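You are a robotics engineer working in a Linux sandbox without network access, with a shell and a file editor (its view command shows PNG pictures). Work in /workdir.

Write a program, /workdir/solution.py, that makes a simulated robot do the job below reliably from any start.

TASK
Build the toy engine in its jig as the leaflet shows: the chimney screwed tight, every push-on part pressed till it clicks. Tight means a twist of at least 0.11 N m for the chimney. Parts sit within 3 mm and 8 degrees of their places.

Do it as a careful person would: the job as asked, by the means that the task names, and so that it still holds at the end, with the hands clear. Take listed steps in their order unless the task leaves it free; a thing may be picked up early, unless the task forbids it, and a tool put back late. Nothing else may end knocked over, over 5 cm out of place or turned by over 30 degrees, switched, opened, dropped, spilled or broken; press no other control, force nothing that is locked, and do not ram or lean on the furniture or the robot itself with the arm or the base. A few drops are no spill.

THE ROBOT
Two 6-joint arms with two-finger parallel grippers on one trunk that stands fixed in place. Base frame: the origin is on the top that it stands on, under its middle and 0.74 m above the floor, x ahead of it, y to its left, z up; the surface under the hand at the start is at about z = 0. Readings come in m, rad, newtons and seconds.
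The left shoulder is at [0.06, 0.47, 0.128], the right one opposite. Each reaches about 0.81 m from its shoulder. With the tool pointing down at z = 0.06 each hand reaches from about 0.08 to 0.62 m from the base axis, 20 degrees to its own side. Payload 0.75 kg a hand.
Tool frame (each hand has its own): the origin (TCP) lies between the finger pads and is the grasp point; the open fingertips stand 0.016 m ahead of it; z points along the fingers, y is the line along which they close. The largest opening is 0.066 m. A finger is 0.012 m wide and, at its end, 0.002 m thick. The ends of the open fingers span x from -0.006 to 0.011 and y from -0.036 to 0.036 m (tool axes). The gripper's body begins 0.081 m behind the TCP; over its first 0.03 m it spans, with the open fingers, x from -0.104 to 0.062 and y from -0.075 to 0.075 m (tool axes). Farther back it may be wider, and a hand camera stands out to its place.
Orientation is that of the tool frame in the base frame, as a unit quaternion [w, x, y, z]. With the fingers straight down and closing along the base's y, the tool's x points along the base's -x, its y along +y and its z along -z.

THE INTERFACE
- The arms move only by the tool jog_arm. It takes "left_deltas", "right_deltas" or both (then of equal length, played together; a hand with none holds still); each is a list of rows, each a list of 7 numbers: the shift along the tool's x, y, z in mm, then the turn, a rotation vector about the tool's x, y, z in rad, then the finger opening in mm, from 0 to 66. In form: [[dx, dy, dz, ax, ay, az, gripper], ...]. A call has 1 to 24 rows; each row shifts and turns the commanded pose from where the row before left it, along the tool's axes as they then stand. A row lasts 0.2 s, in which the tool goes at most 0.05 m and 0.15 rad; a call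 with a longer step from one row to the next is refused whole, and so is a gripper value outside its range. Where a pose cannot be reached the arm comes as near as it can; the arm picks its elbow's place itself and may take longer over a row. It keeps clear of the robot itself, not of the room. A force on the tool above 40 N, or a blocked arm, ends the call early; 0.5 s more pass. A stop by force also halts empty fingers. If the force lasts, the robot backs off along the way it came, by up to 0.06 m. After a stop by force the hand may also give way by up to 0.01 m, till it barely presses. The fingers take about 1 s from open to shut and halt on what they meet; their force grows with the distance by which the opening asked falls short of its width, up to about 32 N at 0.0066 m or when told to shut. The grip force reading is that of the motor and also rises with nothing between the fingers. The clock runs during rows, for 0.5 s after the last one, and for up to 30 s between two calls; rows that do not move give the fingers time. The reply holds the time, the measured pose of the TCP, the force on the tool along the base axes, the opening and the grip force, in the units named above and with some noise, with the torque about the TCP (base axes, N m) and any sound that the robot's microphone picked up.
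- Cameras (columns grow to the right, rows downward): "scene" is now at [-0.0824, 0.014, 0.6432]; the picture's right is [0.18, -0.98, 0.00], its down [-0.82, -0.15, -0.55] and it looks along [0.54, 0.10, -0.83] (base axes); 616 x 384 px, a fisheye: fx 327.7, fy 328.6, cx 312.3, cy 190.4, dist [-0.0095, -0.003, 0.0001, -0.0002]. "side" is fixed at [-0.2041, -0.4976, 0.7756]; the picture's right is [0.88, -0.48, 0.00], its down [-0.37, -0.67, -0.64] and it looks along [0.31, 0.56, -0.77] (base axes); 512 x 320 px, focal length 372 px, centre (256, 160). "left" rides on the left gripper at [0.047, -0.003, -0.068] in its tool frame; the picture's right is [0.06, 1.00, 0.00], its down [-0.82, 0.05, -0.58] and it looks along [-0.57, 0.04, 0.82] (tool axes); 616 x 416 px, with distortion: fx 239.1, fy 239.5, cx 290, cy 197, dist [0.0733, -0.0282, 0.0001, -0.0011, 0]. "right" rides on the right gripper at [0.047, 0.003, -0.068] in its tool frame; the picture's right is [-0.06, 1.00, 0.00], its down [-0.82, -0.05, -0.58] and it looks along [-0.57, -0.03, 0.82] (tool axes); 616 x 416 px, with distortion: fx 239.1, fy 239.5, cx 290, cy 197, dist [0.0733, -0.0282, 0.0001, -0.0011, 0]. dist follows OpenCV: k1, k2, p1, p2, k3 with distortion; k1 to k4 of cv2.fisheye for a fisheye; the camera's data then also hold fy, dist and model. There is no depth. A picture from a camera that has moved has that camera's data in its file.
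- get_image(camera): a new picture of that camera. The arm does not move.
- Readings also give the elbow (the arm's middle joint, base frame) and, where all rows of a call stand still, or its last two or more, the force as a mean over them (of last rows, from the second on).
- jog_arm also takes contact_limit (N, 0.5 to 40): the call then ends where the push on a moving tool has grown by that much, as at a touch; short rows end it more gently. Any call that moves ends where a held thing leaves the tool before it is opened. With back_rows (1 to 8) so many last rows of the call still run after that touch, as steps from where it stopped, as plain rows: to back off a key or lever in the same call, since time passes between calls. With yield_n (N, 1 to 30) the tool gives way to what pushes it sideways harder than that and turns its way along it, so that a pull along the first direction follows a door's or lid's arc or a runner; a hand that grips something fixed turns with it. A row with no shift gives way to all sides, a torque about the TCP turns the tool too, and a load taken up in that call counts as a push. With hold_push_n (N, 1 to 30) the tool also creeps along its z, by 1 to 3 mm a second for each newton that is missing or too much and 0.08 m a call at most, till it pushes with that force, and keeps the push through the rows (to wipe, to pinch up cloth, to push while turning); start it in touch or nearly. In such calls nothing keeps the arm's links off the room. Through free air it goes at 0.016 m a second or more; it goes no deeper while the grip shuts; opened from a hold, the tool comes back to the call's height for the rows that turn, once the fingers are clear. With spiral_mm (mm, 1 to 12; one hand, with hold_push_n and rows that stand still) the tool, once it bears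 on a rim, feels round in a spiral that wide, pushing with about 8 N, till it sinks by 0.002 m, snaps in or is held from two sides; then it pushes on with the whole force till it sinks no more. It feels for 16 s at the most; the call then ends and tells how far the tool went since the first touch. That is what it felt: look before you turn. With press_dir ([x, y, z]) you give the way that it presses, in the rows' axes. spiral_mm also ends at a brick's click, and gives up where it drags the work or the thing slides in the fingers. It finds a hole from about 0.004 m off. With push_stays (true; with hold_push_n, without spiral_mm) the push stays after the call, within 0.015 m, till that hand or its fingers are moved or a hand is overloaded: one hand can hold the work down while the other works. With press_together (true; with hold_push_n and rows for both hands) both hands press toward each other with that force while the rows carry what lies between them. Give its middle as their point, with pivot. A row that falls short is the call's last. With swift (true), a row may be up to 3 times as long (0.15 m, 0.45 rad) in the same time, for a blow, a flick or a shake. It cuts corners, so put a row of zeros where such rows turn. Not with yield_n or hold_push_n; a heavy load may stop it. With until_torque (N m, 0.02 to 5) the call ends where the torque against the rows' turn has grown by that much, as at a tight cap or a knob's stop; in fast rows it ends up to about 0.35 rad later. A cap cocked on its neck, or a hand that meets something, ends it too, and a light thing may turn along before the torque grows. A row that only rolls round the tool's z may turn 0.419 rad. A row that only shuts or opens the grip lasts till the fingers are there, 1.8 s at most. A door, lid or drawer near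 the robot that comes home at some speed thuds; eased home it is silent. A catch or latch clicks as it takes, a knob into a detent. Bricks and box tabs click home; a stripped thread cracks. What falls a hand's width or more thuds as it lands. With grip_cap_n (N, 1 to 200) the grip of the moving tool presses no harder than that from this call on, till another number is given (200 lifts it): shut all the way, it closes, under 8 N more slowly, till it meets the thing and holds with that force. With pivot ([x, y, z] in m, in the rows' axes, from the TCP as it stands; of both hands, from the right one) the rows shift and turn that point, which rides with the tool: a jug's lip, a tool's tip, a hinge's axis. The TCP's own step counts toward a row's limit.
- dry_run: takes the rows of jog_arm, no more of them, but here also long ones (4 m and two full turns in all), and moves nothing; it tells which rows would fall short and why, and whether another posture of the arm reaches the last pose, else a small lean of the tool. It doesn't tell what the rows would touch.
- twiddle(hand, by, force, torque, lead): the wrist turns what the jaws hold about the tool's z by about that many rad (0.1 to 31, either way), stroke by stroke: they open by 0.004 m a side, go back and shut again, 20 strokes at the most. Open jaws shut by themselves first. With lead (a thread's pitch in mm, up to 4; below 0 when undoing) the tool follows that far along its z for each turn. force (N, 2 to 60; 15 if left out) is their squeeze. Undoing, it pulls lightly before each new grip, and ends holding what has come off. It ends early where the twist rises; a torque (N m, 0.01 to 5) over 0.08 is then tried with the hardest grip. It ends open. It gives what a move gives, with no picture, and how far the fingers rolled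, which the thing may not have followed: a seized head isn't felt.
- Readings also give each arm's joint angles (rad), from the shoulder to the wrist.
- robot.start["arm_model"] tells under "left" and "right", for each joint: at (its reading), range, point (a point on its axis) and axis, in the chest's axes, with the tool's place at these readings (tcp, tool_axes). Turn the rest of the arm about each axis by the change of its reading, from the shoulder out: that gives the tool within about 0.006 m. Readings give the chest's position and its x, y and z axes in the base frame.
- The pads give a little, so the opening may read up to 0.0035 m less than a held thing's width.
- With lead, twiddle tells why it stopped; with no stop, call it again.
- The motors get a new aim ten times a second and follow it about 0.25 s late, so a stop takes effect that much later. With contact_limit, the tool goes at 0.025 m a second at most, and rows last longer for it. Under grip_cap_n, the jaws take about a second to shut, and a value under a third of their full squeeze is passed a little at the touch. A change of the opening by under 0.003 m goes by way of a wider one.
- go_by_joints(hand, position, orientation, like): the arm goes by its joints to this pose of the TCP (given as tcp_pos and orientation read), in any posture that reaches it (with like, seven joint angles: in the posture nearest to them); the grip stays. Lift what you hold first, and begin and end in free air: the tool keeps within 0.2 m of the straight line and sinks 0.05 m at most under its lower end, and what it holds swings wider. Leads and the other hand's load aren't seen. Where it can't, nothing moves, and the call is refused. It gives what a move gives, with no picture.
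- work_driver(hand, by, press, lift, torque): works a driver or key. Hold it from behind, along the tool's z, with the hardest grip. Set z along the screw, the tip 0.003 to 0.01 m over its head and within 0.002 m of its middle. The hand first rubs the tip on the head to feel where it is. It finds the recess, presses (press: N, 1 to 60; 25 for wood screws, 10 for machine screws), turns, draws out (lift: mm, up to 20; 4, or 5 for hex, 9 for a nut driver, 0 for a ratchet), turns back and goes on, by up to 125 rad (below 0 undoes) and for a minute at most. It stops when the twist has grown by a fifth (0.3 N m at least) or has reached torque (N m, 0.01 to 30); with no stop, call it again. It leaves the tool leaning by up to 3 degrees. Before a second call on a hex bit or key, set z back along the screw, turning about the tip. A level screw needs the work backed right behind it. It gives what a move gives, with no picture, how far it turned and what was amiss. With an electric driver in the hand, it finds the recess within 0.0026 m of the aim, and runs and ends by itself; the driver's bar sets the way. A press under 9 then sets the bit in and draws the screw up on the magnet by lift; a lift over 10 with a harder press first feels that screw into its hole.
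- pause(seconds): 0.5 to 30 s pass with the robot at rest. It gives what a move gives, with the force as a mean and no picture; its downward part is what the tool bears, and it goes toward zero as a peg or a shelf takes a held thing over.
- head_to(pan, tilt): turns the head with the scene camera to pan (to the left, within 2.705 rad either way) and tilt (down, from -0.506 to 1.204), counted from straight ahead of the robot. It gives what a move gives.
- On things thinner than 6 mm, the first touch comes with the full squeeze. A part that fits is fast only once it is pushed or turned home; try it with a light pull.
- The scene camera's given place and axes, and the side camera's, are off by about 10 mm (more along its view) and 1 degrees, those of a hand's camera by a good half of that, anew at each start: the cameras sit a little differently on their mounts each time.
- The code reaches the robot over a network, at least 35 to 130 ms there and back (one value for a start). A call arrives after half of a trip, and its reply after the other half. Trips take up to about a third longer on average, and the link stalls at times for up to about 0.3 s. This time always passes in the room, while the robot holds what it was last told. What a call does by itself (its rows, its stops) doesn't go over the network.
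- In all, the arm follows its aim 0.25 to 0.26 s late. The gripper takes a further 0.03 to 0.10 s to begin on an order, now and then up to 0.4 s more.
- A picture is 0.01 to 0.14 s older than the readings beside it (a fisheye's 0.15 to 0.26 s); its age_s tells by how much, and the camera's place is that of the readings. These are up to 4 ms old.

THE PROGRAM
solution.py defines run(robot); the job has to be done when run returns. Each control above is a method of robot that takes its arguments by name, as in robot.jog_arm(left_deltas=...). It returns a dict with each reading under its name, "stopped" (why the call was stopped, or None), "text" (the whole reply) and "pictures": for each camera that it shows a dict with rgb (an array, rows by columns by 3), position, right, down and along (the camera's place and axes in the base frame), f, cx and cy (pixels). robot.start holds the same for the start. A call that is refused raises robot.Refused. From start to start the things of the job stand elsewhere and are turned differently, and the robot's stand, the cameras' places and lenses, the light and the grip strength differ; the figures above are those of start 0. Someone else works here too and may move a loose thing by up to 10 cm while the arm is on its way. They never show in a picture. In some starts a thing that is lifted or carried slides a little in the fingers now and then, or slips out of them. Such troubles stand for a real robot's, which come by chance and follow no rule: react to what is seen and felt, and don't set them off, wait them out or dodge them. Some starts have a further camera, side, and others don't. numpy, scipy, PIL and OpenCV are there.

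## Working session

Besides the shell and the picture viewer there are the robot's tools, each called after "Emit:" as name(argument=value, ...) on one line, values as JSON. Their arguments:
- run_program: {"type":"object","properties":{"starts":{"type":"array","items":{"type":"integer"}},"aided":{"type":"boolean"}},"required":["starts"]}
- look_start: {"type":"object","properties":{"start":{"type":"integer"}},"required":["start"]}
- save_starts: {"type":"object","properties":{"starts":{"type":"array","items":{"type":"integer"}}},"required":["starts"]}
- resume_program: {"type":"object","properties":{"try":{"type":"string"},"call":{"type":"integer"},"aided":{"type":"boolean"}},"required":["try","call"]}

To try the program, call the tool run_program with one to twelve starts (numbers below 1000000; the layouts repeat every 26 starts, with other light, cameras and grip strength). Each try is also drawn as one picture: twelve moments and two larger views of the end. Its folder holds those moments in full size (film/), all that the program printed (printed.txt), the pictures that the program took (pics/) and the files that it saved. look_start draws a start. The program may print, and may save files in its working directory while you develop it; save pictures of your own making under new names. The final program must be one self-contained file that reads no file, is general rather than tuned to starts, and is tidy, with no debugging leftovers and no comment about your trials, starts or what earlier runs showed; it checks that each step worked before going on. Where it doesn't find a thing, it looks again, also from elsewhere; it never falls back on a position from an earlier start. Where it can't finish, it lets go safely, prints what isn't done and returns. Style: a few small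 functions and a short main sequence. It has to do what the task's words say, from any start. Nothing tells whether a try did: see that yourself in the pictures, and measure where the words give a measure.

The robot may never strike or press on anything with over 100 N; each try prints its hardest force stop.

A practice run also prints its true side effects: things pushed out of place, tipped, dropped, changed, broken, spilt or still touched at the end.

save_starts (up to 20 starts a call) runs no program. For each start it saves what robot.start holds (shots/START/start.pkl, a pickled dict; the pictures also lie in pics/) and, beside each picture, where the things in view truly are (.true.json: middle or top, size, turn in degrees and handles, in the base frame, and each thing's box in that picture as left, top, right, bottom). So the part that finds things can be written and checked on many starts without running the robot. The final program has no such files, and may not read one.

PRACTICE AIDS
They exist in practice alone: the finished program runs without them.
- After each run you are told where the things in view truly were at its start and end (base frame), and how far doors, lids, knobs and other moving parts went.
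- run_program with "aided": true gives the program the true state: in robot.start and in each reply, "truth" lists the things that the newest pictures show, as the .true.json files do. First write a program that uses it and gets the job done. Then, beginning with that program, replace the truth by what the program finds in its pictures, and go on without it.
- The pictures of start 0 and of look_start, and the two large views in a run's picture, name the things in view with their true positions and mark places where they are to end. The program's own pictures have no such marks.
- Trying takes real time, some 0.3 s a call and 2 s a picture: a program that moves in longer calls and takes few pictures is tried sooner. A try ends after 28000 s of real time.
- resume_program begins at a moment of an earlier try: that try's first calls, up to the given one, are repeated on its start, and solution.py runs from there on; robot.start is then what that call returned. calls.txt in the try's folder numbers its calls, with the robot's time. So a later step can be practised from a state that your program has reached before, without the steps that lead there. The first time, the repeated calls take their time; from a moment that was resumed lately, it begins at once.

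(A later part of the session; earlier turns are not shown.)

```bash
cd /workdir && cat src/a_geometry.py src/b_parts.py
```

```text
from collections import defaultdict, namedtuple
from contextlib import suppress
from functools import cache
from itertools import product

import cv2
import numpy as np
from scipy.ndimage import distance_transform_edt
from scipy.spatial import ConvexHull
from scipy.spatial.transform import Rotation

DEG = np.pi / 180
X, Y, Z = np.eye(3)


class Trouble(Exception):
    """A step did not work."""


# ---------------------------------------------------------------- poses (4 x 4, mm and rad)

def pose(shift=(0, 0, 0), turn=(0, 0, 0)):
    T = np.eye(4)
    T[:3, :3] = cv2.Rodrigues(np.array(turn, float))[0]
    T[:3, 3] = shift
    return T


def flat(x, y, z=0.0, yaw=0.0):
    return pose((x, y, z), (0, 0, yaw))


def raised(T, height):
    return flat(0, 0, height) @ T


def framed(metres, x, y, z):
    """The pose of a frame that the robot gives by its origin and axes."""
    return pose(np.array(metres) * 1000, Rotation.from_matrix(np.c_[x, y, z]).as_rotvec())


def step(six):
    return pose(six[:3], six[3:])


def unstep(T):
    return np.r_[T[:3, 3], Rotation.from_matrix(T[:3, :3]).as_rotvec()]


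def inv(T):
    return np.linalg.inv(T)


def gap(A, B):
    """The shift and turn, along the outer axes, that take pose A to pose B."""
    return np.r_[B[:3, 3] - A[:3, 3], Rotation.from_matrix(B[:3, :3] @ A[:3, :3].T).as_rotvec()]


def between(A, B, mm, rad):
    """Evenly spaced poses on the straight way from A to B, no farther apart than this."""
    way = gap(A, B)
    count = int(np.ceil(max(norm(way[:3]) / mm, norm(way[3:]) / rad, 1e-9)))
    return [pose(share * way[:3]) @ turned(A, share * way[3:]) for share in np.arange(1, count + 1) / count]


def carry(T, points):
    return np.asarray(points) @ T[:3, :3].T + T[:3, 3]


def yaw_of(T):
    return np.arctan2(T[1, 0], T[0, 0])


def tilt_of(T):
    return np.arccos(np.clip(T[2, 2], -1, 1))


def turned(T, turn):
    """The pose turned about its own origin, by a rotation vector along the outer axes."""
    return pose(T[:3, 3], turn) @ pose(-T[:3, 3]) @ T


def norm(v):
    return np.linalg.norm(v, axis=-1)


def unit(v):
    return v / (norm(v)[..., None] + 1e-12)


def best_first(pairs):
    return sorted(pairs, key=lambda pair: -pair[0])


def adjoint(T):
    """Takes a small step in the frame T to the same step in the frame that T is given in."""
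    R = T[:3, :3]
    return np.block([[R, np.cross(T[:3, 3], R.T).T], [np.zeros((3, 3)), R]])


def spread(mm, degrees):
    """Covariance of a small step with these deviations along and about the three axes."""
    return np.diag(np.r_[np.broadcast_to(mm, 3), np.broadcast_to(degrees, 3) * DEG] ** 2)


# ---------------------------------------------------------------- shapes: unions of convex solids

def box(colour, x, y, z):
    return colour, np.array([(a, b, c) for a in x for b in y for c in z], float)


def prism(colour, axis, outline, ends):
    """A convex outline in the other two axes, drawn out along the given one."""
    return colour, np.array([np.insert(np.array(p, float), axis, e) for e in ends for p in outline])


def lathe(colour, axis, middle, *rings, sides=32):
    """A convex solid of revolution from rings given as (radius, place along the axis)."""
    turn = np.arange(sides) * 2 * np.pi / sides
    circle = np.c_[np.cos(turn), np.sin(turn)]
    return colour, np.vstack([np.insert(middle + r * circle, axis, at, axis=1) for r, at in rings])


def mirrored(axis, *solids):
    flip = 1 - 2 * np.eye(3)[axis]
    return [*solids, *[(colour, points * flip) for colour, points in solids]]


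class Shape:
    """Convex solids, with sample points along the edges that may show in a picture."""

    def __init__(self, solids, pitch=1.5):
        self.pieces, self.solids, rows, first = solids, [], [], 0
        for colour, points in solids:
            hull = ConvexHull(points)
            middle = (points.min(0) + points.max(0)) / 2
            planes = np.unique(hull.equations.round(5), axis=0)
            self.solids.append((colour, planes, middle, norm(points - middle).max()))
            for i, (corners, beside) in enumerate(zip(hull.simplices, hull.neighbors)):
                for k, j in enumerate(beside):
                    faces = hull.equations[[i, j], :3]
                    if j > i and faces[0] @ faces[1] < 0.9999:
                        a, b = corners[k - 1], corners[k - 2]
                        count = max(1, round(norm(points[a] - points[b]) / pitch))
                        rows += [(first + a, first + b, (n + 0.5) / count, *faces.ravel()) for n in range(count)]
            first += len(points)
        rows = np.array(rows)
        self.corners = np.vstack([points for _, points in solids])
        self.ends, self.share = rows[:, :2].astype(int), rows[:, 2:3]
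        a, b = self.corners[self.ends.T]
        self.points, self.along = a + self.share * (b - a), unit(b - a)
        self.faces = rows[:, 3:].reshape(-1, 2, 3)
        self.sharp = (self.faces[:, 0] * self.faces[:, 1]).sum(1) < np.cos(33 * DEG)

    def facing(self, eye):
        """Indices of the samples on creases that face the eye, or on the outline seen from it."""
        front = (np.einsum('nfk,nk->nf', self.faces, eye - self.points) > 0).sum(1)
        return np.flatnonzero((front == 1) | ((front == 2) & self.sharp))


def cast(things, rays):
    """Range, colour and normal of what each ray from the camera meets first among (shape, pose) things."""
    reach, colours, normals = np.full(len(rays), 1e4), np.zeros((len(rays), 3)), np.zeros((len(rays), 3))
    for shape, T in things:
        eye, local = inv(T)[:3, 3], rays @ T[:3, :3]
        for colour, planes, middle, radius in shape.solids:
            near = np.flatnonzero(norm(middle - eye) ** 2 - np.maximum(local @ (middle - eye), 0) ** 2 < radius ** 2)
            if len(near):
                slope = local[near] @ planes[:, :3].T
                t = -(planes[:, :3] @ eye + planes[:, 3]) / np.where(slope == 0, 1e-12, slope)
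                entries = np.where(slope < 0, t, -1e9)
                entry = entries.max(1)
                hit = (entry > 0) & (entry < np.where(slope >= 0, t, 1e9).min(1)) & (entry < reach[near])
                reach[near[hit]], colours[near[hit]] = entry[hit], colour
                normals[near[hit]] = planes[entries[hit].argmax(1), :3] @ T[:3, :3].T
    return reach, colours, normals


def clearance(points, things, far=30.0):
    """How far each point lies outside all (shape, pose) things, up to far."""
    least = np.full(points.shape[:-1], far)
    for shape, T in things:
        local = carry(inv(T), points)
        near = ((local > shape.corners.min(0) - far) & (local < shape.corners.max(0) + far)).all(-1)
        for _, planes, _, _ in shape.solids if near.any() else ():
            least[near] = np.minimum(least[near], (local[near] @ planes[:, :3].T + planes[:, 3]).max(1))
    return least


# ---------------------------------------------------------------- the things (x to the engine's front, z up)

TABLE, WOOD, WHITE, STEEL = (105, 138, 168), (222, 200, 135), (235, 232, 230), (145, 145, 145)
GREY, BLACK, DARK, SHADED = (115, 115, 115), (55, 55, 58), (30, 30, 30), (100, 80, 20)
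RED, GREEN, BLUE, YELLOW, BRASS = (215, 55, 55), (55, 145, 70), (35, 70, 150), (235, 190, 50), (190, 150, 50)


def bevelled(colour, x, y, z, bevel):
    """A box with all its edges cut off."""
    corners = box(colour, x, y, z)[1]
    inward = bevel * np.sign(corners.mean(0) - corners)
    return colour, np.vstack([corners + inward * (1 - axis) for axis in np.eye(3)])


def hole(colour, radius):
    """How a hole in a part's underside looks."""
    return lathe(colour, 2, (0, 0), (radius, -0.02), (radius, 1), sides=16)


def jig():
    def wall(inner, outer):
        return [(inner, 5.3), (outer, 5.3), (outer, 30.7), (inner + 1.9, 30.7), (inner, 27.1)]
    return [box(WOOD, (-109.7, 109.7), (-41.7, 41.7), (0, 5.3)), box(WOOD, (-85.6, 85.6), (-18.7, 18.7), (5.3, 21.4)),
            prism(RED, 2, [(96.5, -9.1), (96.5, 9.1), (107.7, 0)], (5.3, 5.4)),
            prism(WOOD, 1, wall(85.6, 94), (-27, 27)), *mirrored(1, prism(WOOD, 1, wall(85.6, 94) * np.array([-1, 1]), (5, 27))),
            *mirrored(0, *mirrored(1, prism(WOOD, 0, wall(20.6, 27), (72, 85.6)),
                                   lathe(STEEL, 2, (101.9, 34), (3.6, 5.3), (3.6, 5.9), sides=16)))]


def rack():
    return [box(WOOD, (-84.7, 84.7), (-33.8, 33.8), (0, 4.2)),
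            *mirrored(0, lathe(STEEL, 2, (77.9, 0), (3.6, 4.2), (3.6, 5), sides=16))]


def chassis():
    ends = [-82.6, *[axle + side for axle in (-40, 4, 48) for side in (-2.5, 2.5)], 82.6]
    flanks = [prism(GREY, 1, [(a, 5), (b, 5), (b, 14.9), (b - 2.6 * (b < 82), 19.9), (a + 2.6 * (a > -82), 19.9), (a, 14.9)],
                    (17.6, 20)) for a, b in zip(ends[::2], ends[1::2])]
    return [box(GREY, (-85, 82.6), (-20, 20), (0, 2.4)), box(GREY, (-85, -82.6), (-20, 20), (2.4, 19.9)),
            box(RED, (82.6, 85), (-20, 20), (0, 19.9)), box(GREY, (-98, -95), (-3, 3), (4.8, 10.8)),
            box(GREY, (-80, -54), (-10, 10), (2.4, 8.3)), box(GREY, (-53.5, -51.8), (-9, 9), (2.4, 12.5)),
            box(GREY, (-82.5, -80.6), (-9, 9), (2.4, 15.9)), box(GREY, (-25.4, -23.7), (-6.5, 6.5), (2.4, 23)),
            box(RED, (30.3, 31.7), (-6.5, 6.5), (22, 23)), box(BLACK, (30.3, 31.7), (-6.5, 6.5), (2.4, 22)),
            box(BRASS, (28.4, 30.3), (-3.5, 3.5), (13.9, 20.5)),
            *[box(GREY, x, (-7.5, 7.5), (2.4, 10.8)) for x in ((-18.6, -12.2), (18.1, 24.5))],
            *[box(GREY, x, (-10.5, 10.5), (2.4, 12.3)) for x in ((52.3, 53.8), (77.6, 79.1))],
            *mirrored(1, *flanks, box(GREY, (-82.6, 82.6), (17.6, 20), (2.4, 5)),
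                      box(GREY, (-80, -74.5), (10.6, 12.6), (2.4, 17.5)), box(GREY, (56.7, 74.7), (11.9, 13.4), (2.4, 12.3)),
                      *[box(GREY, x, (7.6, 9.8), (2.4, 19.6)) for x in ((-18.6, -12.2), (18.1, 24.5))])]


def wheelset(colour):
    return [lathe(STEEL, 1, (0, 0), (2, -21.3), (2, 21.3), sides=12),
            *mirrored(1, lathe(colour, 1, (0, 0), (17.3, 22.5), (17.3, 28.4)), lathe(colour, 1, (0, 0), (18.9, 21.3), (18.9, 22.5)))]


def motor():
    outline = [(a * y, 7.5 + b * z) for y, z in ((9.6, 2.3), (6.5, 7.4)) for a in (-1, 1) for b in (-1, 1)]
    return [prism(RED, 0, outline, (-23, -18.8)), prism(STEEL, 0, outline, (-18.8, 1.6)),
            lathe(WHITE, 0, (0, 7.5), (2.6, 9.5), (2.6, 24), sides=16), *mirrored(1, box(BRASS, (-23, -20), (2.5, 4.7), (14, 15)))]


def footplate():
    def pad(back, front, half):
        return RED, np.vstack([box(RED, (back + d, front - d), (d - half, half - d), [z])[1] for z, d in ((16.6, 0), (21.9, 1.4))])
    return [box(RED, (-84.8, 84.8), (-28.9, 28.9), (14.6, 16.6)), *mirrored(1, box(RED, (-84.8, 84.8), (17.8, 20), (4.5, 14.6))),
            *mirrored(0, *mirrored(1, box(RED, (77, 82), (14, 17), (0, 4.5)))),
            pad(-81.2, -64.1, 19.8), pad(-54.7, -23.1, 21.7), lathe(RED, 2, (55.8, 0), (3.2, 16.6), (3.2, 58), sides=16),
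            lathe(STEEL, 2, (55.8, 0), (2.9, 58), (2.9, 68.5), sides=16),
            lathe(RED, 2, (-2, 0), (2.4, 16.6), (2.4, 23.8), sides=16), lathe(RED, 2, (78.3, 0), (2.1, 16.6), (2.1, 21.7), sides=16)]


def boiler():
    return [lathe(GREEN, 0, (0, 22.8), (18, -44), (18, 17.5)), lathe(BLACK, 0, (0, 22.8), (18, 17.5), (18, 43.3)),
            box(GREEN, (-44, 43), (-11.7, 11.7), (0, 10.3)),
            *[lathe(BRASS, 0, (0, 22.8), (18.2, x - 1), (18.2, x + 1)) for x in (-39.1, -20.2, 8.7)],
            lathe(GREEN, 2, (-7.2, 0), (9.5, 30), (9.5, 41.8)), lathe(GREEN, 2, (-7.2, 0), (2.7, 41.8), (2.7, 48.7), sides=16),
            lathe(BLACK, 2, (28.7, 0), (9.8, 30), (9.8, 41.8)), lathe(DARK, 2, (28.7, 0), (3.7, 41), (3.7, 41.82), sides=16)]


def cab():
    return [*[wall for z in ((0, 22.7), (37, 43.8)) for wall in (*mirrored(0, box(BLUE, (16.6, 19), (-25, 25), z)),
                                                                 *mirrored(1, box(BLUE, (-16.6, 16.6), (22.6, 25), z)))],
            *mirrored(0, *mirrored(1, box(BLUE, (16.6, 19), (17.1, 25), (22.7, 37)), box(BLUE, (12.1, 16.6), (22.6, 25), (22.7, 37))))]


def roof():
    arch = [(27.5 * s, 14.3 - 5.7 * s * s) for s in np.linspace(-1, 1, 11)]
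    return [prism(WHITE, 0, [(-27.5, 6.3), (27.5, 6.3), *arch], (-20.5, 20.5)), box(WHITE, (-15, 15), (-20.5, 20.5), (0, 6.3))]


def finger():
    tip, root = box(DARK, (-2.8, 7.3), (0.1, 1.3), [16])[1], box(DARK, (-12.4, 18.3), (0.1, 26), [-40])[1]
    return [(DARK, np.vstack([tip, root])), box(DARK, (-14, 19), (0, 60), (-65, -38))]


SHAPES = {name: Shape(solids) for name, solids in {
    'jig': jig(), 'rack': rack(), 'chassis': chassis(), 'motor': motor(), 'footplate': footplate(), 'boiler': boiler(),
    'cab': cab(), 'roof': roof(), 'wheelset': wheelset(RED),
    'geared wheelset': [*wheelset(BLACK), lathe(WHITE, 1, (0, 0), (5.1, -2.9), (5.1, 2.9), sides=16)],
    'weight': [bevelled(GREY, (-11, 11), (-11, 11), (0, 22), 1)],
    'cell': [lathe(GREEN, 0, (0, 7), (7, -25), (7, 13)), lathe(STEEL, 0, (0, 7), (7, 13), (7, 23.8))],
    'chimney': [lathe(BLACK, 2, (0, 0), (9.3, 0), (9.3, 2), (7.6, 4)), lathe(BLACK, 2, (0, 0), (7.6, 4), (7.6, 15)), hole(DARK, 3),
                lathe(BLACK, 2, (0, 0), (7.6, 15), (11.5, 22), (11.5, 28.9)), lathe(DARK, 2, (0, 0), (8, 28), (8, 28.92))],
    'dome': [lathe(YELLOW, 2, (0, 0), (9.4, 0), (9.4, 10.8), (8, 14.9), (5, 17.2), (0.5, 18)), hole(SHADED, 3.1)],
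    'headlamp': [bevelled(WHITE, (-5.5, 5.5), (-7, 7), (0, 18), 0.8), lathe(YELLOW, 0, (0, 11.2), (4.3, 5.2), (4.3, 6.3), sides=16),
                 hole(STEEL, 2.5)],
    'bunker': [*mirrored(0, box(YELLOW, (9.1, 11.4), (-23, 23), (0, 23.7))), box(DARK, (-9.1, 9.1), (-20.6, 20.6), (16, 21.2)),
               *mirrored(1, box(YELLOW, (-9.1, 9.1), (20.6, 23), (0, 23.7)))],
    'leaflet': [prism(WHITE, 0, [(-96.5, 0), (37.5, 265), (96.5, 0)], (-210, 210))],
    'post': [lathe(GREY, 2, (0, 0), (54, 0), (54, 50), sides=16), lathe(GREY, 2, (0, 0), (30, 50), (30, 600), sides=16)],
    'shoulder': [lathe(DARK, 2, (0, 0), (88, 0), (80, 115), (65, 180), sides=16)],
    'finger': finger(), 'other finger': mirrored(1, *finger())[2:]}.items()}


def alone(name, T=np.eye(4)):
    return [(SHAPES[name], T)]


def placed(group, T):
    return [(shape, T @ inside) for shape, inside in group]


def fingers(gap_mm):
    return alone('finger', flat(0, gap_mm / 2)) + alone('other finger', flat(0, -gap_mm / 2))


# The leaflet's steps. seat: the part's place (x, z) in the chassis; hold: where the fingertips lie on it (x, z);
# entry: how high over its seat it may first touch; hover: how high it is lined up;
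# leans: by how many degrees the hand may lean to the front as it puts the part on, the best first.
Part = namedtuple('Part', 'name seat hold width entry hover leans clicks', defaults=(False,))
BED, DECK, RACK = 21.4, 32, 26
WORKS = [Part('chassis', (0, 0), (-6, 4), 40, 10, 25, (0, 10, 20, 28, -10)),
         Part('geared wheelset', (-40, 7.7), (0, -10), 57, 31, 46, (0,)),
         Part('wheelset', (4, 7.7), (0, -10), 57, 31, 46, (0,)),
         Part('wheelset', (48, 7.7), (0, -10), 57, 31, 46, (0,)),
         Part('motor', (-56.5, 8.3), (-9, 4.5), 19.5, 10, 28, (0, 12)),
         Part('weight', (65.7, 2.4), (0, 13), 22, 11, 34, (0, -12)),
         Part('cell', (2.8, 10.8), (0, 3.5), 14, 13, 28, (0, 10, 18), True)]
BODY = [Part('footplate', (0, DECK - 16.6), (-18, 11), 58, 7, 22, (0, 10, 20, -8), True),
        Part('boiler', (27.1, DECK), (21, 15), 36, 53, 64, (0, 10)),
        Part('chimney', (55.8, DECK + 41.8), (0, 8), 20, 11, 24, (0,)),
        Part('dome', (19.9, DECK + 41.8), (0, 2.5), 19, 8, 22, (0,), True),
        Part('headlamp', (78.3, DECK), (2, 3), 14, 7, 30, (20,), True),
        Part('bunker', (-72.6, DECK), (0, 6), 46, 7, 22, (12, 20), True),
        Part('cab', (-38.9, DECK), (0, 20), 50, 7, 50, (6, 16), True),
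        Part('roof', (-38.9, DECK + 37.5), (0, 3.5), 55, 7, 22, (6, 16), True)]
SLOTS = dict(zip(WORKS[1:4], (0, -52, 52)))


def middle_of(name):
    corners = SHAPES[name].corners
    return (corners.min(0) + corners.max(0)) / 2


@cache
def twins(name):
    """The turns that bring a part onto itself."""
    spin = np.arange(0, 360, 6)[:, None] * DEG
    turns = {'cell': spin * X, 'chimney': spin * Z, 'dome': spin * Z,
             'weight': Rotation.create_group('O').as_rotvec()}.get(name, spin[::60] * Z)
    if 'wheelset' in name:
        turns = np.vstack([spin * Y, np.pi * (np.cos(spin / 2) * X + np.sin(spin / 2) * Z)])
    if name in ('bunker', 'cab', 'roof'):
        turns = spin[::30] * Z
    return np.array([pose(middle_of(name), turn) @ pose(-middle_of(name)) for turn in turns])


@cache
def rests(name):
    """The poses in which a part can lie on the table at the origin, the upright one first."""
    ups = {'chassis': [Y, -Y, -Z], 'geared wheelset': [Y], 'wheelset': [Y], 'motor': [-Z, X, Y + 0.3 * Z, -Y + 0.3 * Z],
           'footplate': [Y - Z / 2, -Y - Z / 2, X / 3 - Z], 'boiler': [Y - 0.6 * Z, -Y - 0.6 * Z, X, -X],
           'chimney': [Y + Z / 10, -Z], 'dome': [Y, -Z], 'headlamp': [X, -X, Y, -Y, -Z], 'bunker': [X, Y, -Z],
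           'cab': [X, Y, -Z], 'roof': [-Z]}.get(name, [])
    turns = [pose(turn=Rotation.align_vectors([Z], [up])[0].as_rotvec()) for up in [Z, *ups]]
    return [pose(-carry(T, middle_of(name)) * (1, 1, 0) - carry(T, SHAPES[name].corners)[:, 2].min() * Z) @ T for T in turns]
```

```bash
cd /workdir && cat src/c_vision.py
```

```text
# ---------------------------------------------------------------- fitting shapes to pictures

EDGE_NOISE = 1.5  # pixels
SCREENS = [SHAPES[name] for name in ('finger', 'other finger', 'leaflet')]  # these hide what lies behind them
SHOWS = 0.25  # the share of its edges that a picture has to show of a thing


def tint(rgb):
    """Two shares of hue that shading hardly changes, and a little of the brightness."""
    r, g, b = np.moveaxis(np.asarray(rgb, np.float32), -1, 0)
    total = r + g + b + 30
    return np.stack([(r - g) / total, ((r + g) / 2 - b) / total, 0.1 * np.log(np.maximum(total, 10))], -1)


def likeness(tints, colour):
    """How much each tint looks like the colour, be it shaded or blurred into the table's: from 0 to 1."""
    seen, expected = (tints - tint(TABLE)) * (1, 1, 1.5), (tint(colour) - tint(TABLE)) * (1, 1, 1.5)
    size = norm(expected)
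    if size == 0:
        return np.exp(-0.5 * norm(seen / (0.025, 0.035, 0.07)) ** 2)
    share = np.clip(seen @ expected / size ** 2, np.clip(0.85 - 0.65 * size, 0.45, 1), 1.4)[..., None]
    slack = 0.02 + 0.12 * share * size + 0.03 * (max(colour) < 60)
    return np.exp(-0.5 * norm((seen - share * expected) / (slack * (1, 1, 1.2))) ** 2)


def balanced(rgb):
    """The picture with its brightness and colour cast set so that the table has its usual colour."""
    few = rgb[::4, ::4]
    for _ in range(2):
        table = norm((tint(few) - tint(TABLE))[..., :2]) < 0.055
        if table.mean() > 0.02:
            gain = (TABLE / np.percentile(few[table], 60, axis=0)).astype(np.float32)
            rgb, few = rgb * gain, few * gain
    return rgb


def sample(image, pixels):
    pixels = pixels.astype(np.float32)
    return cv2.remap(image, pixels[..., 0], pixels[..., 1], cv2.INTER_LINEAR, borderMode=cv2.BORDER_REPLICATE)


class View:
    """A picture with its lens. Points are given in the camera's frame."""

    def __init__(self, picture):
        self.rgb = balanced(picture['rgb'].astype(np.float32))
        self.size = np.array(self.rgb.shape[1::-1])
        self.focal = np.array([picture['f'], picture.get('fy', picture['f'])])
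        self.centre = np.array([picture['cx'], picture['cy']])
        self.dist = np.array(picture.get('dist', np.zeros(5)), float)
        self.fisheye = picture.get('model') == 'fisheye'
        self.given = framed(*(picture[key] for key in ('position', 'right', 'down', 'along')))
        self.pose, self.fingers, self.tints = self.given, [], tint(self.rgb)
        self.resembles = cache(lambda colour: likeness(self.tints, colour).astype(np.float32))
        self.expect([])

    def expect(self, things):
        """Takes note of the known things, given in the base frame, so that they count as background."""
        self.known, covers = seen_from(self, things), defaultdict(lambda: np.zeros(self.rgb.shape[:2], np.uint8))
        for shape, T in self.known:
            for colour, points in [(None, shape.points)] if shape in SCREENS else shape.pieces:
                points = carry(T, points)
                if (points[:, 2] > 10).any():
                    outline = cv2.convexHull(self.project(points[points[:, 2] > 10]).astype(np.int32))
                    cv2.fillConvexPoly(covers[colour], outline, 1)
        self.hidden, self.maps = covers.pop(None, 0) > 0, {}
        self.explained = np.max([0 * self.resembles(TABLE)] + [cv2.dilate(cover, np.ones((7, 7))) * self.resembles(colour)
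                                                               for colour, cover in covers.items()], 0)

    def like(self, colour):
        """How much each pixel looks like a new thing of this colour, or like background if it is the table's."""
        colour = tuple(colour)
        if colour not in self.maps:
            image = self.resembles(colour)
            image = np.maximum(image, self.explained) if colour == TABLE else image * (1 - 0.85 * self.explained)
            self.maps[colour] = np.where(self.hidden, np.float32(0.15), image)
        return self.maps[colour]

    def project(self, points):
        depth = np.maximum(points[..., 2], 1e-3)
        x, y = points[..., 0] / depth, points[..., 1] / depth
        square, k = x * x + y * y, self.dist
        if self.fisheye:
            radius = np.sqrt(square) + 1e-9
            angle = np.arctan(radius)
            scale = angle * np.polyval([*k[3::-1], 1], angle ** 2) / radius
            u, v = x * scale, y * scale
        else:
            square = np.minimum(square, 3.0)
            scale = 1 + k[0] * square + k[1] * square ** 2
            u = x * scale + 2 * k[2] * x * y + k[3] * (square + 2 * x * x)
            v = y * scale + 2 * k[3] * x * y + k[2] * (square + 2 * y * y)
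        return np.stack([u, v], -1) * self.focal + self.centre

    def shows(self, points, margin=4):
        pixels = self.project(points)
        return (points[..., 2] > 10) & ((pixels > margin) & (pixels < self.size - 1 - margin)).all(-1)


class Edges:
    """The visible edge samples of a rigid group of (shape, pose in the group) at the pose T before the camera."""

    def __init__(self, view, group, T, others=(), most=700):
        found = []
        for member, (shape, inside) in enumerate(group):
            index = shape.facing(inv(T @ inside)[:3, 3])
            found.append(np.c_[carry(inside, shape.points[index]), shape.along[index] @ inside[:3, :3].T,
                               np.full(len(index), member), index])
        found = np.vstack(found)
        found = found[view.shows(carry(T, found[:, :3]))]
        found = found[np.random.default_rng(0).permutation(len(found))[:3 * most]]
        points = carry(T, found[:, :3])
        rays, along = unit(points), found[:, 3:6] @ T[:3, :3].T
        aside = unit(np.cross(rays, along)) * 1.5 / view.focal[0]
        things = [(shape, T @ inside) for shape, inside in group] + list(others)
        met = cast(things, unit(np.vstack([rays, rays - aside, rays + aside])))
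        reach, colours, normals = (a.reshape(3, len(rays), *a.shape[1:]) for a in met)
        colours[reach > 9e3] = TABLE
        change = tint(colours[2]) - tint(colours[1])
        real = (norm(change) > 0.01) | (norm(normals[2] - normals[1]) > 0.5) | (abs(reach[2] - reach[1]) > 4)
        clear = (reach[0] > norm(points) - 0.4) & (reach[1:].min(0) > norm(points) - 5)
        keep = np.flatnonzero(real & clear & (norm(np.cross(rays, along)) > 0.2))[:most]
        self.view, self.points, self.along = view, found[keep, :3], found[keep, 3:6]
        self.member, self.index = found[keep, 6:].astype(int).T
        self.change, self.sides = change[keep], colours[1:, keep]
        self.place(T)

    def place(self, T):
        """Works out each sample's pixel, its normal there and how a small step of the group moves it."""
        points = carry(T, self.points)
        self.pixels = self.view.project(points)
        slopes = np.stack([self.view.project(points + 0.01 * axis) - self.pixels for axis in T[:3, :3].T], -1) / 0.01
        tangent = unit(np.einsum('nij,nj->ni', slopes, self.along))
        self.normal = np.c_[-tangent[:, 1], tangent[:, 0]]
        self.flow = np.concatenate([slopes, np.cross(self.points[:, None], slopes)], -1)
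        self.slope = np.einsum('ni,nij->nj', self.normal, self.flow)

    def agreement(self, before, after):
        """How well a change of colour across each edge agrees with the expected one, from 0 to 1."""
        size = norm(self.change)[:, None]
        agreed = np.einsum('nkc,nc->nk', tint(after) - tint(before), self.change) / (0.25 * size ** 2 + 1e-9)
        return np.where(size > 0.03, np.clip(agreed, 0, 1), 1)

    def match(self, width):
        """For each sample, how far along its normal the picture's edge lies (pixels), and how clear it is."""
        steps = np.arange(-np.ceil(2.5 * width) - 2, np.ceil(2.5 * width) + 2.1, 0.5)
        line = self.pixels[:, None] + steps[:, None] * self.normal[:, None]
        tangent = self.normal[:, None, ::-1] * (1, -1)
        colour = sum(sample(self.view.rgb, line + t * tangent) for t in (-1.3, 0, 1.3)) / 3
        jump = norm(colour[:, 4:-2] - colour[:, 2:-4]) + 0.5 * norm(colour[:, 5:-1] - colour[:, 1:-5])
        contrast = jump / (colour[:, 3:-3].sum(-1) / 3 + 40) * self.agreement(colour[:, :-6], colour[:, 6:])
        left, middle, right = jump[:, :-2], jump[:, 1:-1], jump[:, 2:]
        clearness = ((middle >= left) & (middle > right)) * (contrast ** 2 / (contrast ** 2 + 0.2 ** 2))[:, 1:-1]
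        best = np.arange(len(line)), (clearness * np.exp(-0.5 * (steps[4:-4] / width) ** 2)).argmax(1)
        fine = 0.25 * (right - left)[best] / np.maximum((2 * middle - left - right)[best], 1e-6)
        return steps[4:-4][best[1]] + np.clip(fine, -0.25, 0.25), clearness[best]

    def score(self, moves, blur):
        """How well the picture, blurred, shows these edges after each of many small steps of the group."""
        few = slice(0, 250)
        pixels = self.pixels[few, None] + np.einsum('nij,kj->nki', self.flow[few], moves)
        image = cv2.GaussianBlur(self.view.tints, (0, 0), 0.7 * blur)
        aside = blur * self.normal[few, None]
        seen = sample(image, pixels + aside) - sample(image, pixels - aside)
        size = norm(self.change[few])[:, None]
        agreed = np.einsum('nkc,nc->nk', seen, self.change[few]) / (size ** 2 + 1e-9)
        return np.where(size > 0.03, np.tanh(2 * agreed), 0.4 * np.tanh(norm(seen) / 0.03)).mean(0)


def search(edges, doubt):
    """The small step of the group, within the covariance doubt, after which its edges show best."""
    random = np.random.default_rng(1)
    root = np.linalg.cholesky(doubt)
    moves = 1.3 * random.standard_normal((1500, 6))
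    gain, axes = np.linalg.eigh(root.T @ edges.slope.T @ edges.slope @ root / len(edges.slope))
    for blur in (3.0, 3.0, 2.0, 1.5, 1.0):
        merit = edges.score(moves @ root.T, blur) - 0.004 * (moves ** 2).sum(1)
        best = moves[np.argsort(-merit)[:30]]
        jitter = np.minimum(0.5 * blur / np.sqrt(gain + 1e-9), 0.4) * random.standard_normal((570, 6)) @ axes.T
        moves = np.vstack([best, np.repeat(best, 19, 0) + jitter])
    return root @ best[0]


class Fit:
    """The pose of a group before the camera, from a guess with the covariance doubt in the group's frame."""

    def __init__(self, view, group, guess, doubt, others=(), wide=True):
        self.pose, self.quality, self.count, self.doubt = guess, 0.0, 0, doubt
        self.sureness, firm = np.zeros((6, 6)), np.linalg.inv(doubt)
        edges = Edges(view, group, guess, others)
        if len(edges.points) >= 15 and wide:
            self.pose = guess @ step(search(edges, doubt))
        for widths in ((3, 2.5, 2), (1.5, 1.2, 1, 1)):
            edges = Edges(view, group, self.pose, others)
            if len(edges.points) < 15:
                return
            for width in widths:
                edges.place(self.pose)
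                offset, clearness = edges.match(width)
                move, off_guess = np.zeros(6), unstep(inv(guess) @ self.pose)
                for _ in range(4):
                    miss = offset - edges.slope @ move
                    weight = clearness / (1 + (miss / (0.5 * width)) ** 2) ** 2
                    self.sureness = (edges.slope.T * weight) @ edges.slope / EDGE_NOISE ** 2
                    pull = edges.slope.T @ (weight * offset) / EDGE_NOISE ** 2
                    move = np.linalg.solve(self.sureness + firm, pull - firm @ off_guess)
                self.pose = self.pose @ step(move)
        self.edges, self.hits, self.count = edges, clearness * np.exp(-0.5 * miss ** 2), len(miss)
        self.telling = np.where(norm(edges.change) > 0.03, 1, 0.2)
        self.quality = np.average(self.hits, weights=self.telling)
        self.doubt = np.linalg.inv(self.sureness + firm)


def seen_from(view, things):
    """Things given in the base frame, and the fingers of a hand's camera, as they lie before the camera."""
    return placed(things, inv(view.pose)) + view.fingers


def doubt_at(T, frame, mm, degrees):
    """What a small step of a frame, with these deviations, does to a thing at T that goes with it."""
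    A = adjoint(inv(T) @ frame)
    return A @ spread(mm, degrees) @ A.T


class Looks:
    """How a group on the table looks from nine sides: coloured points on it and points of the table round it."""

    def __init__(self, group):
        corners = np.vstack([carry(T, shape.corners) for shape, T in group])
        self.group, self.size = group, norm(corners[:, :2]).max()
        self.breadth, self.height = np.ptp(corners[:, :2], axis=0).min(), min(corners[:, 2].max(), 40)
        cell, random, rows = max(1, self.size / 50), np.random.default_rng(0), []
        across = np.arange(-self.size - 30, self.size + 30, cell)
        grid = np.stack(np.meshgrid(across, across, [5000]), -1).reshape(-1, 3)
        for turn, tilt in [(0, 0), *[(turn, 38) for turn in range(0, 360, 45)]]:
            eye = flat(0, 0, self.height / 2, turn * DEG) @ pose(turn=(np.pi - tilt * DEG) * Y) @ flat(0, 0, -5000)
            reach, colours, _ = cast([(shape, inv(eye) @ T) for shape, T in group], unit(grid))
            missed = reach.reshape(len(across), -1) > 9e3
            outside, nearest = distance_transform_edt(missed, cell, return_indices=True)
            points = carry(eye, unit(grid) * reach.reshape(missed.shape)[tuple(nearest)].reshape(-1, 1))
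            colours[missed.ravel()] = TABLE
            usable = np.flatnonzero((~missed | (abs(outside - 5 - cell) < cell)).ravel() & (points[:, 2] < 60))
            _, kinds, counts = np.unique(colours[usable], axis=0, return_inverse=True, return_counts=True)
            rarity = counts[kinds.ravel()] ** -0.5
            rows += [np.r_[points[i], colours[i], -eye[:3, 2]] for i in random.choice(usable, 64, p=rarity / rarity.sum())]
        self.points, colours, self.sides = np.split(np.array(rows), 3, axis=1)
        self.palette, kinds = np.unique(colours, axis=0, return_inverse=True)
        self.kinds, self.table = kinds.ravel(), (self.palette == TABLE).all(1)

    def poses(self, view, tries):
        """The poses of tries given as x, y, yaw, a rise toward the camera and two tilts."""
        T, middles = np.tile(np.eye(4), (len(tries), 1, 1)), tries[:, :3] * (1, 1, 0) + self.height / 2 * Z
        T[:, :3, :3] = Rotation.from_euler('ZXY', tries[:, [2, 4, 5]]).as_matrix()
        T[:, :3, 3] = middles + tries[:, 3:4] * unit(view.pose[:3, 3] - middles) - self.height / 2 * T[:, :3, 2]
        return T

    def merit(self, view, poses):
        """How well the picture's colours agree with the group at each pose, from 0 to 1."""
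        T = (inv(view.pose) @ poses).astype(np.float32)
        pixels = view.project(T[:, None, :3, 3] + self.points @ T[:, :3, :3].transpose(0, 2, 1))
        columns, rows = (pixels + 0.5).astype(int).clip(0, view.size - 1).T
        seen = np.stack([view.like(colour) for colour in self.palette])[self.kinds[:, None], rows, columns]
        weight = np.exp(-12 * (self.sides @ np.einsum('nij,ni->jn', T[:, :3, :3], unit(T[:, :3, 3])) + 1))
        member = np.eye(len(self.palette))[self.kinds].T
        totals = member @ weight + 1e-12
        shares = np.where(self.table[:, None], 1, totals / totals[~self.table].sum(0))
        return ((0.1 + 0.9 * (member @ (weight * seen)) / totals) ** shares).prod(0)

    def leaders(self, tries, merits, count):
        """The best tries at different places."""
        best = []
        while len(best) < count and merits.max() > 0:
            best.append(merits.argmax())
            merits = merits * (norm(tries[:, :2] - tries[best[-1], :2]) > 8 + 0.4 * self.size)
        return tries[best]

    def hunches(self, view, middle, radius):
        """Places within radius of middle that have the group's colours, with background round them."""
        def share(colour, mm):
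            return cv2.blur(view.like(colour), (1 + 2 * int(mm * view.focal[0] / view.pose[2, 3]),) * 2)[rows, columns]

        tries = np.random.default_rng(0).uniform(-1, 1, (int(radius ** 2 / 3), 6)) * (radius, radius, np.pi, 0, 0, 0)
        tries = tries[norm(tries[:, :2]) < radius] + np.r_[middle[:2], 0, 0, 0, 0]
        centres = carry(inv(view.pose), tries[:, :3] * (1, 1, 0) + self.height / 2 * Z)
        columns, rows = view.project(centres).astype(int).clip(0, view.size - 1).T
        near, far, amounts = self.breadth / 2, self.breadth / 2 + 25, np.bincount(self.kinds) * ~self.table
        apart = (far ** 2 * share(TABLE, far) - near ** 2 * share(TABLE, near)) / (far ** 2 - near ** 2)
        own = np.prod([(0.03 + share(colour, near)) ** amount for colour, amount in zip(self.palette, amounts / amounts.sum())], 0)
        hope = (own - 0.03) * (0.05 + apart.clip(0, 1) ** 2) * view.shows(centres)
        return self.leaders(tries[hope > 0.003], hope[hope > 0.003], 24) if hope.max() > 0.006 else tries[:0]

    def polish(self, view, tries, count, askew=False):
        """Shifts and turns the tries, and tilts them if they may lie askew, to where the colours agree best."""
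        random = np.random.default_rng(0)
        for stride, keep in ((0.3, 20), (0.3, 14), (0.3, 8), (0.2, 6), (0.2, 5), (0.1, 4), (0.1, 4), (0.04, count)):
            many = 240 if askew else 60
            jitter = random.standard_normal((many, 1, 6)) * stride * (self.size + 5, self.size + 5, 1.5, 40 * askew, askew, askew)
            jitter[many // 3:] *= 10 ** random.uniform(-1.5, 0, (many - many // 3, 1, 6))
            spun = 40 if keep == 20 else 8
            jitter[:spun, :, 2] += random.integers(1, 16, (spun, 1)) * np.pi / (8 if keep > 10 else 2)
            shift = (jitter[..., 0] + 1j * jitter[..., 1]) * np.exp(1j * tries[:, 2])
            moved = tries + jitter
            moved[..., :2] = tries[:, :2] + np.stack([shift.real, shift.imag], -1)
            tries = np.vstack([tries, *moved]).clip((-1e4, -1e4, -99, 0, -0.8, -0.8), (1e4, 1e4, 99, 70, 0.8, 0.8))
            tries = self.leaders(tries, self.merit(view, self.poses(view, tries)), 1 if askew else keep)
        return tries

    def judge(self, view, T, askew=False):
        """Fits the group that lies near the pose T, flat on the table unless askew; gives a score and its pose."""
        doubt = doubt_at(T, view.pose, (0.1, 0.1, 6), 0.2) + spread((2 + self.size / 40) * (1 - Z / 2), (8, 8, 7) if askew else (0.5, 0.5, 7))
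        fit = Fit(view, self.group, inv(view.pose) @ T, doubt, view.known)
        T = view.pose @ fit.pose
        if not askew:
            x, y, _ = view.pose[:3, 3] + (T - view.pose)[:3, 3] * view.pose[2, 3] / (view.pose - T)[2, 3]
            T = flat(x, y, 0, yaw_of(T))
        return fit.quality * self.merit(view, T[None])[0], T

    def find(self, view, middle, radius, heading=0.0, bias=0.08, count=3, askew=False):
        """Where the group may lie within radius of middle, as (score, pose) pairs, the best first.

        Turns near to heading are favoured by the share bias. With askew it may also lie on other things.
        """
        found, tries = [], self.hunches(view, middle, radius)
        for place in self.polish(view, tries, count) if len(tries) else ():
            poses = self.poses(view, place + np.outer(range(4), np.eye(6)[2]) * np.pi / 2)
            merits = self.merit(view, poses)
            rivals = [self.judge(view, T) for T in poses[merits > 0.75 * merits.max()]]
            if askew and self.support(view, poses[0]) < 12:
                score, T = self.judge(view, self.poses(view, self.polish(view, place[None], 1, askew))[0], askew)
                rivals.append((score * 0.85 * (self.support(view, T) < 6), T))
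            found += best_first((score * (1 + bias * np.cos(yaw_of(T) - heading)), T) for score, T in rivals)[:1]
        return best_first(found)

    def support(self, view, T):
        """How near the group at this pose comes to a known thing."""
        return clearance(carry(inv(view.pose) @ T, self.points[~self.table[self.kinds]]), view.known).min()
```

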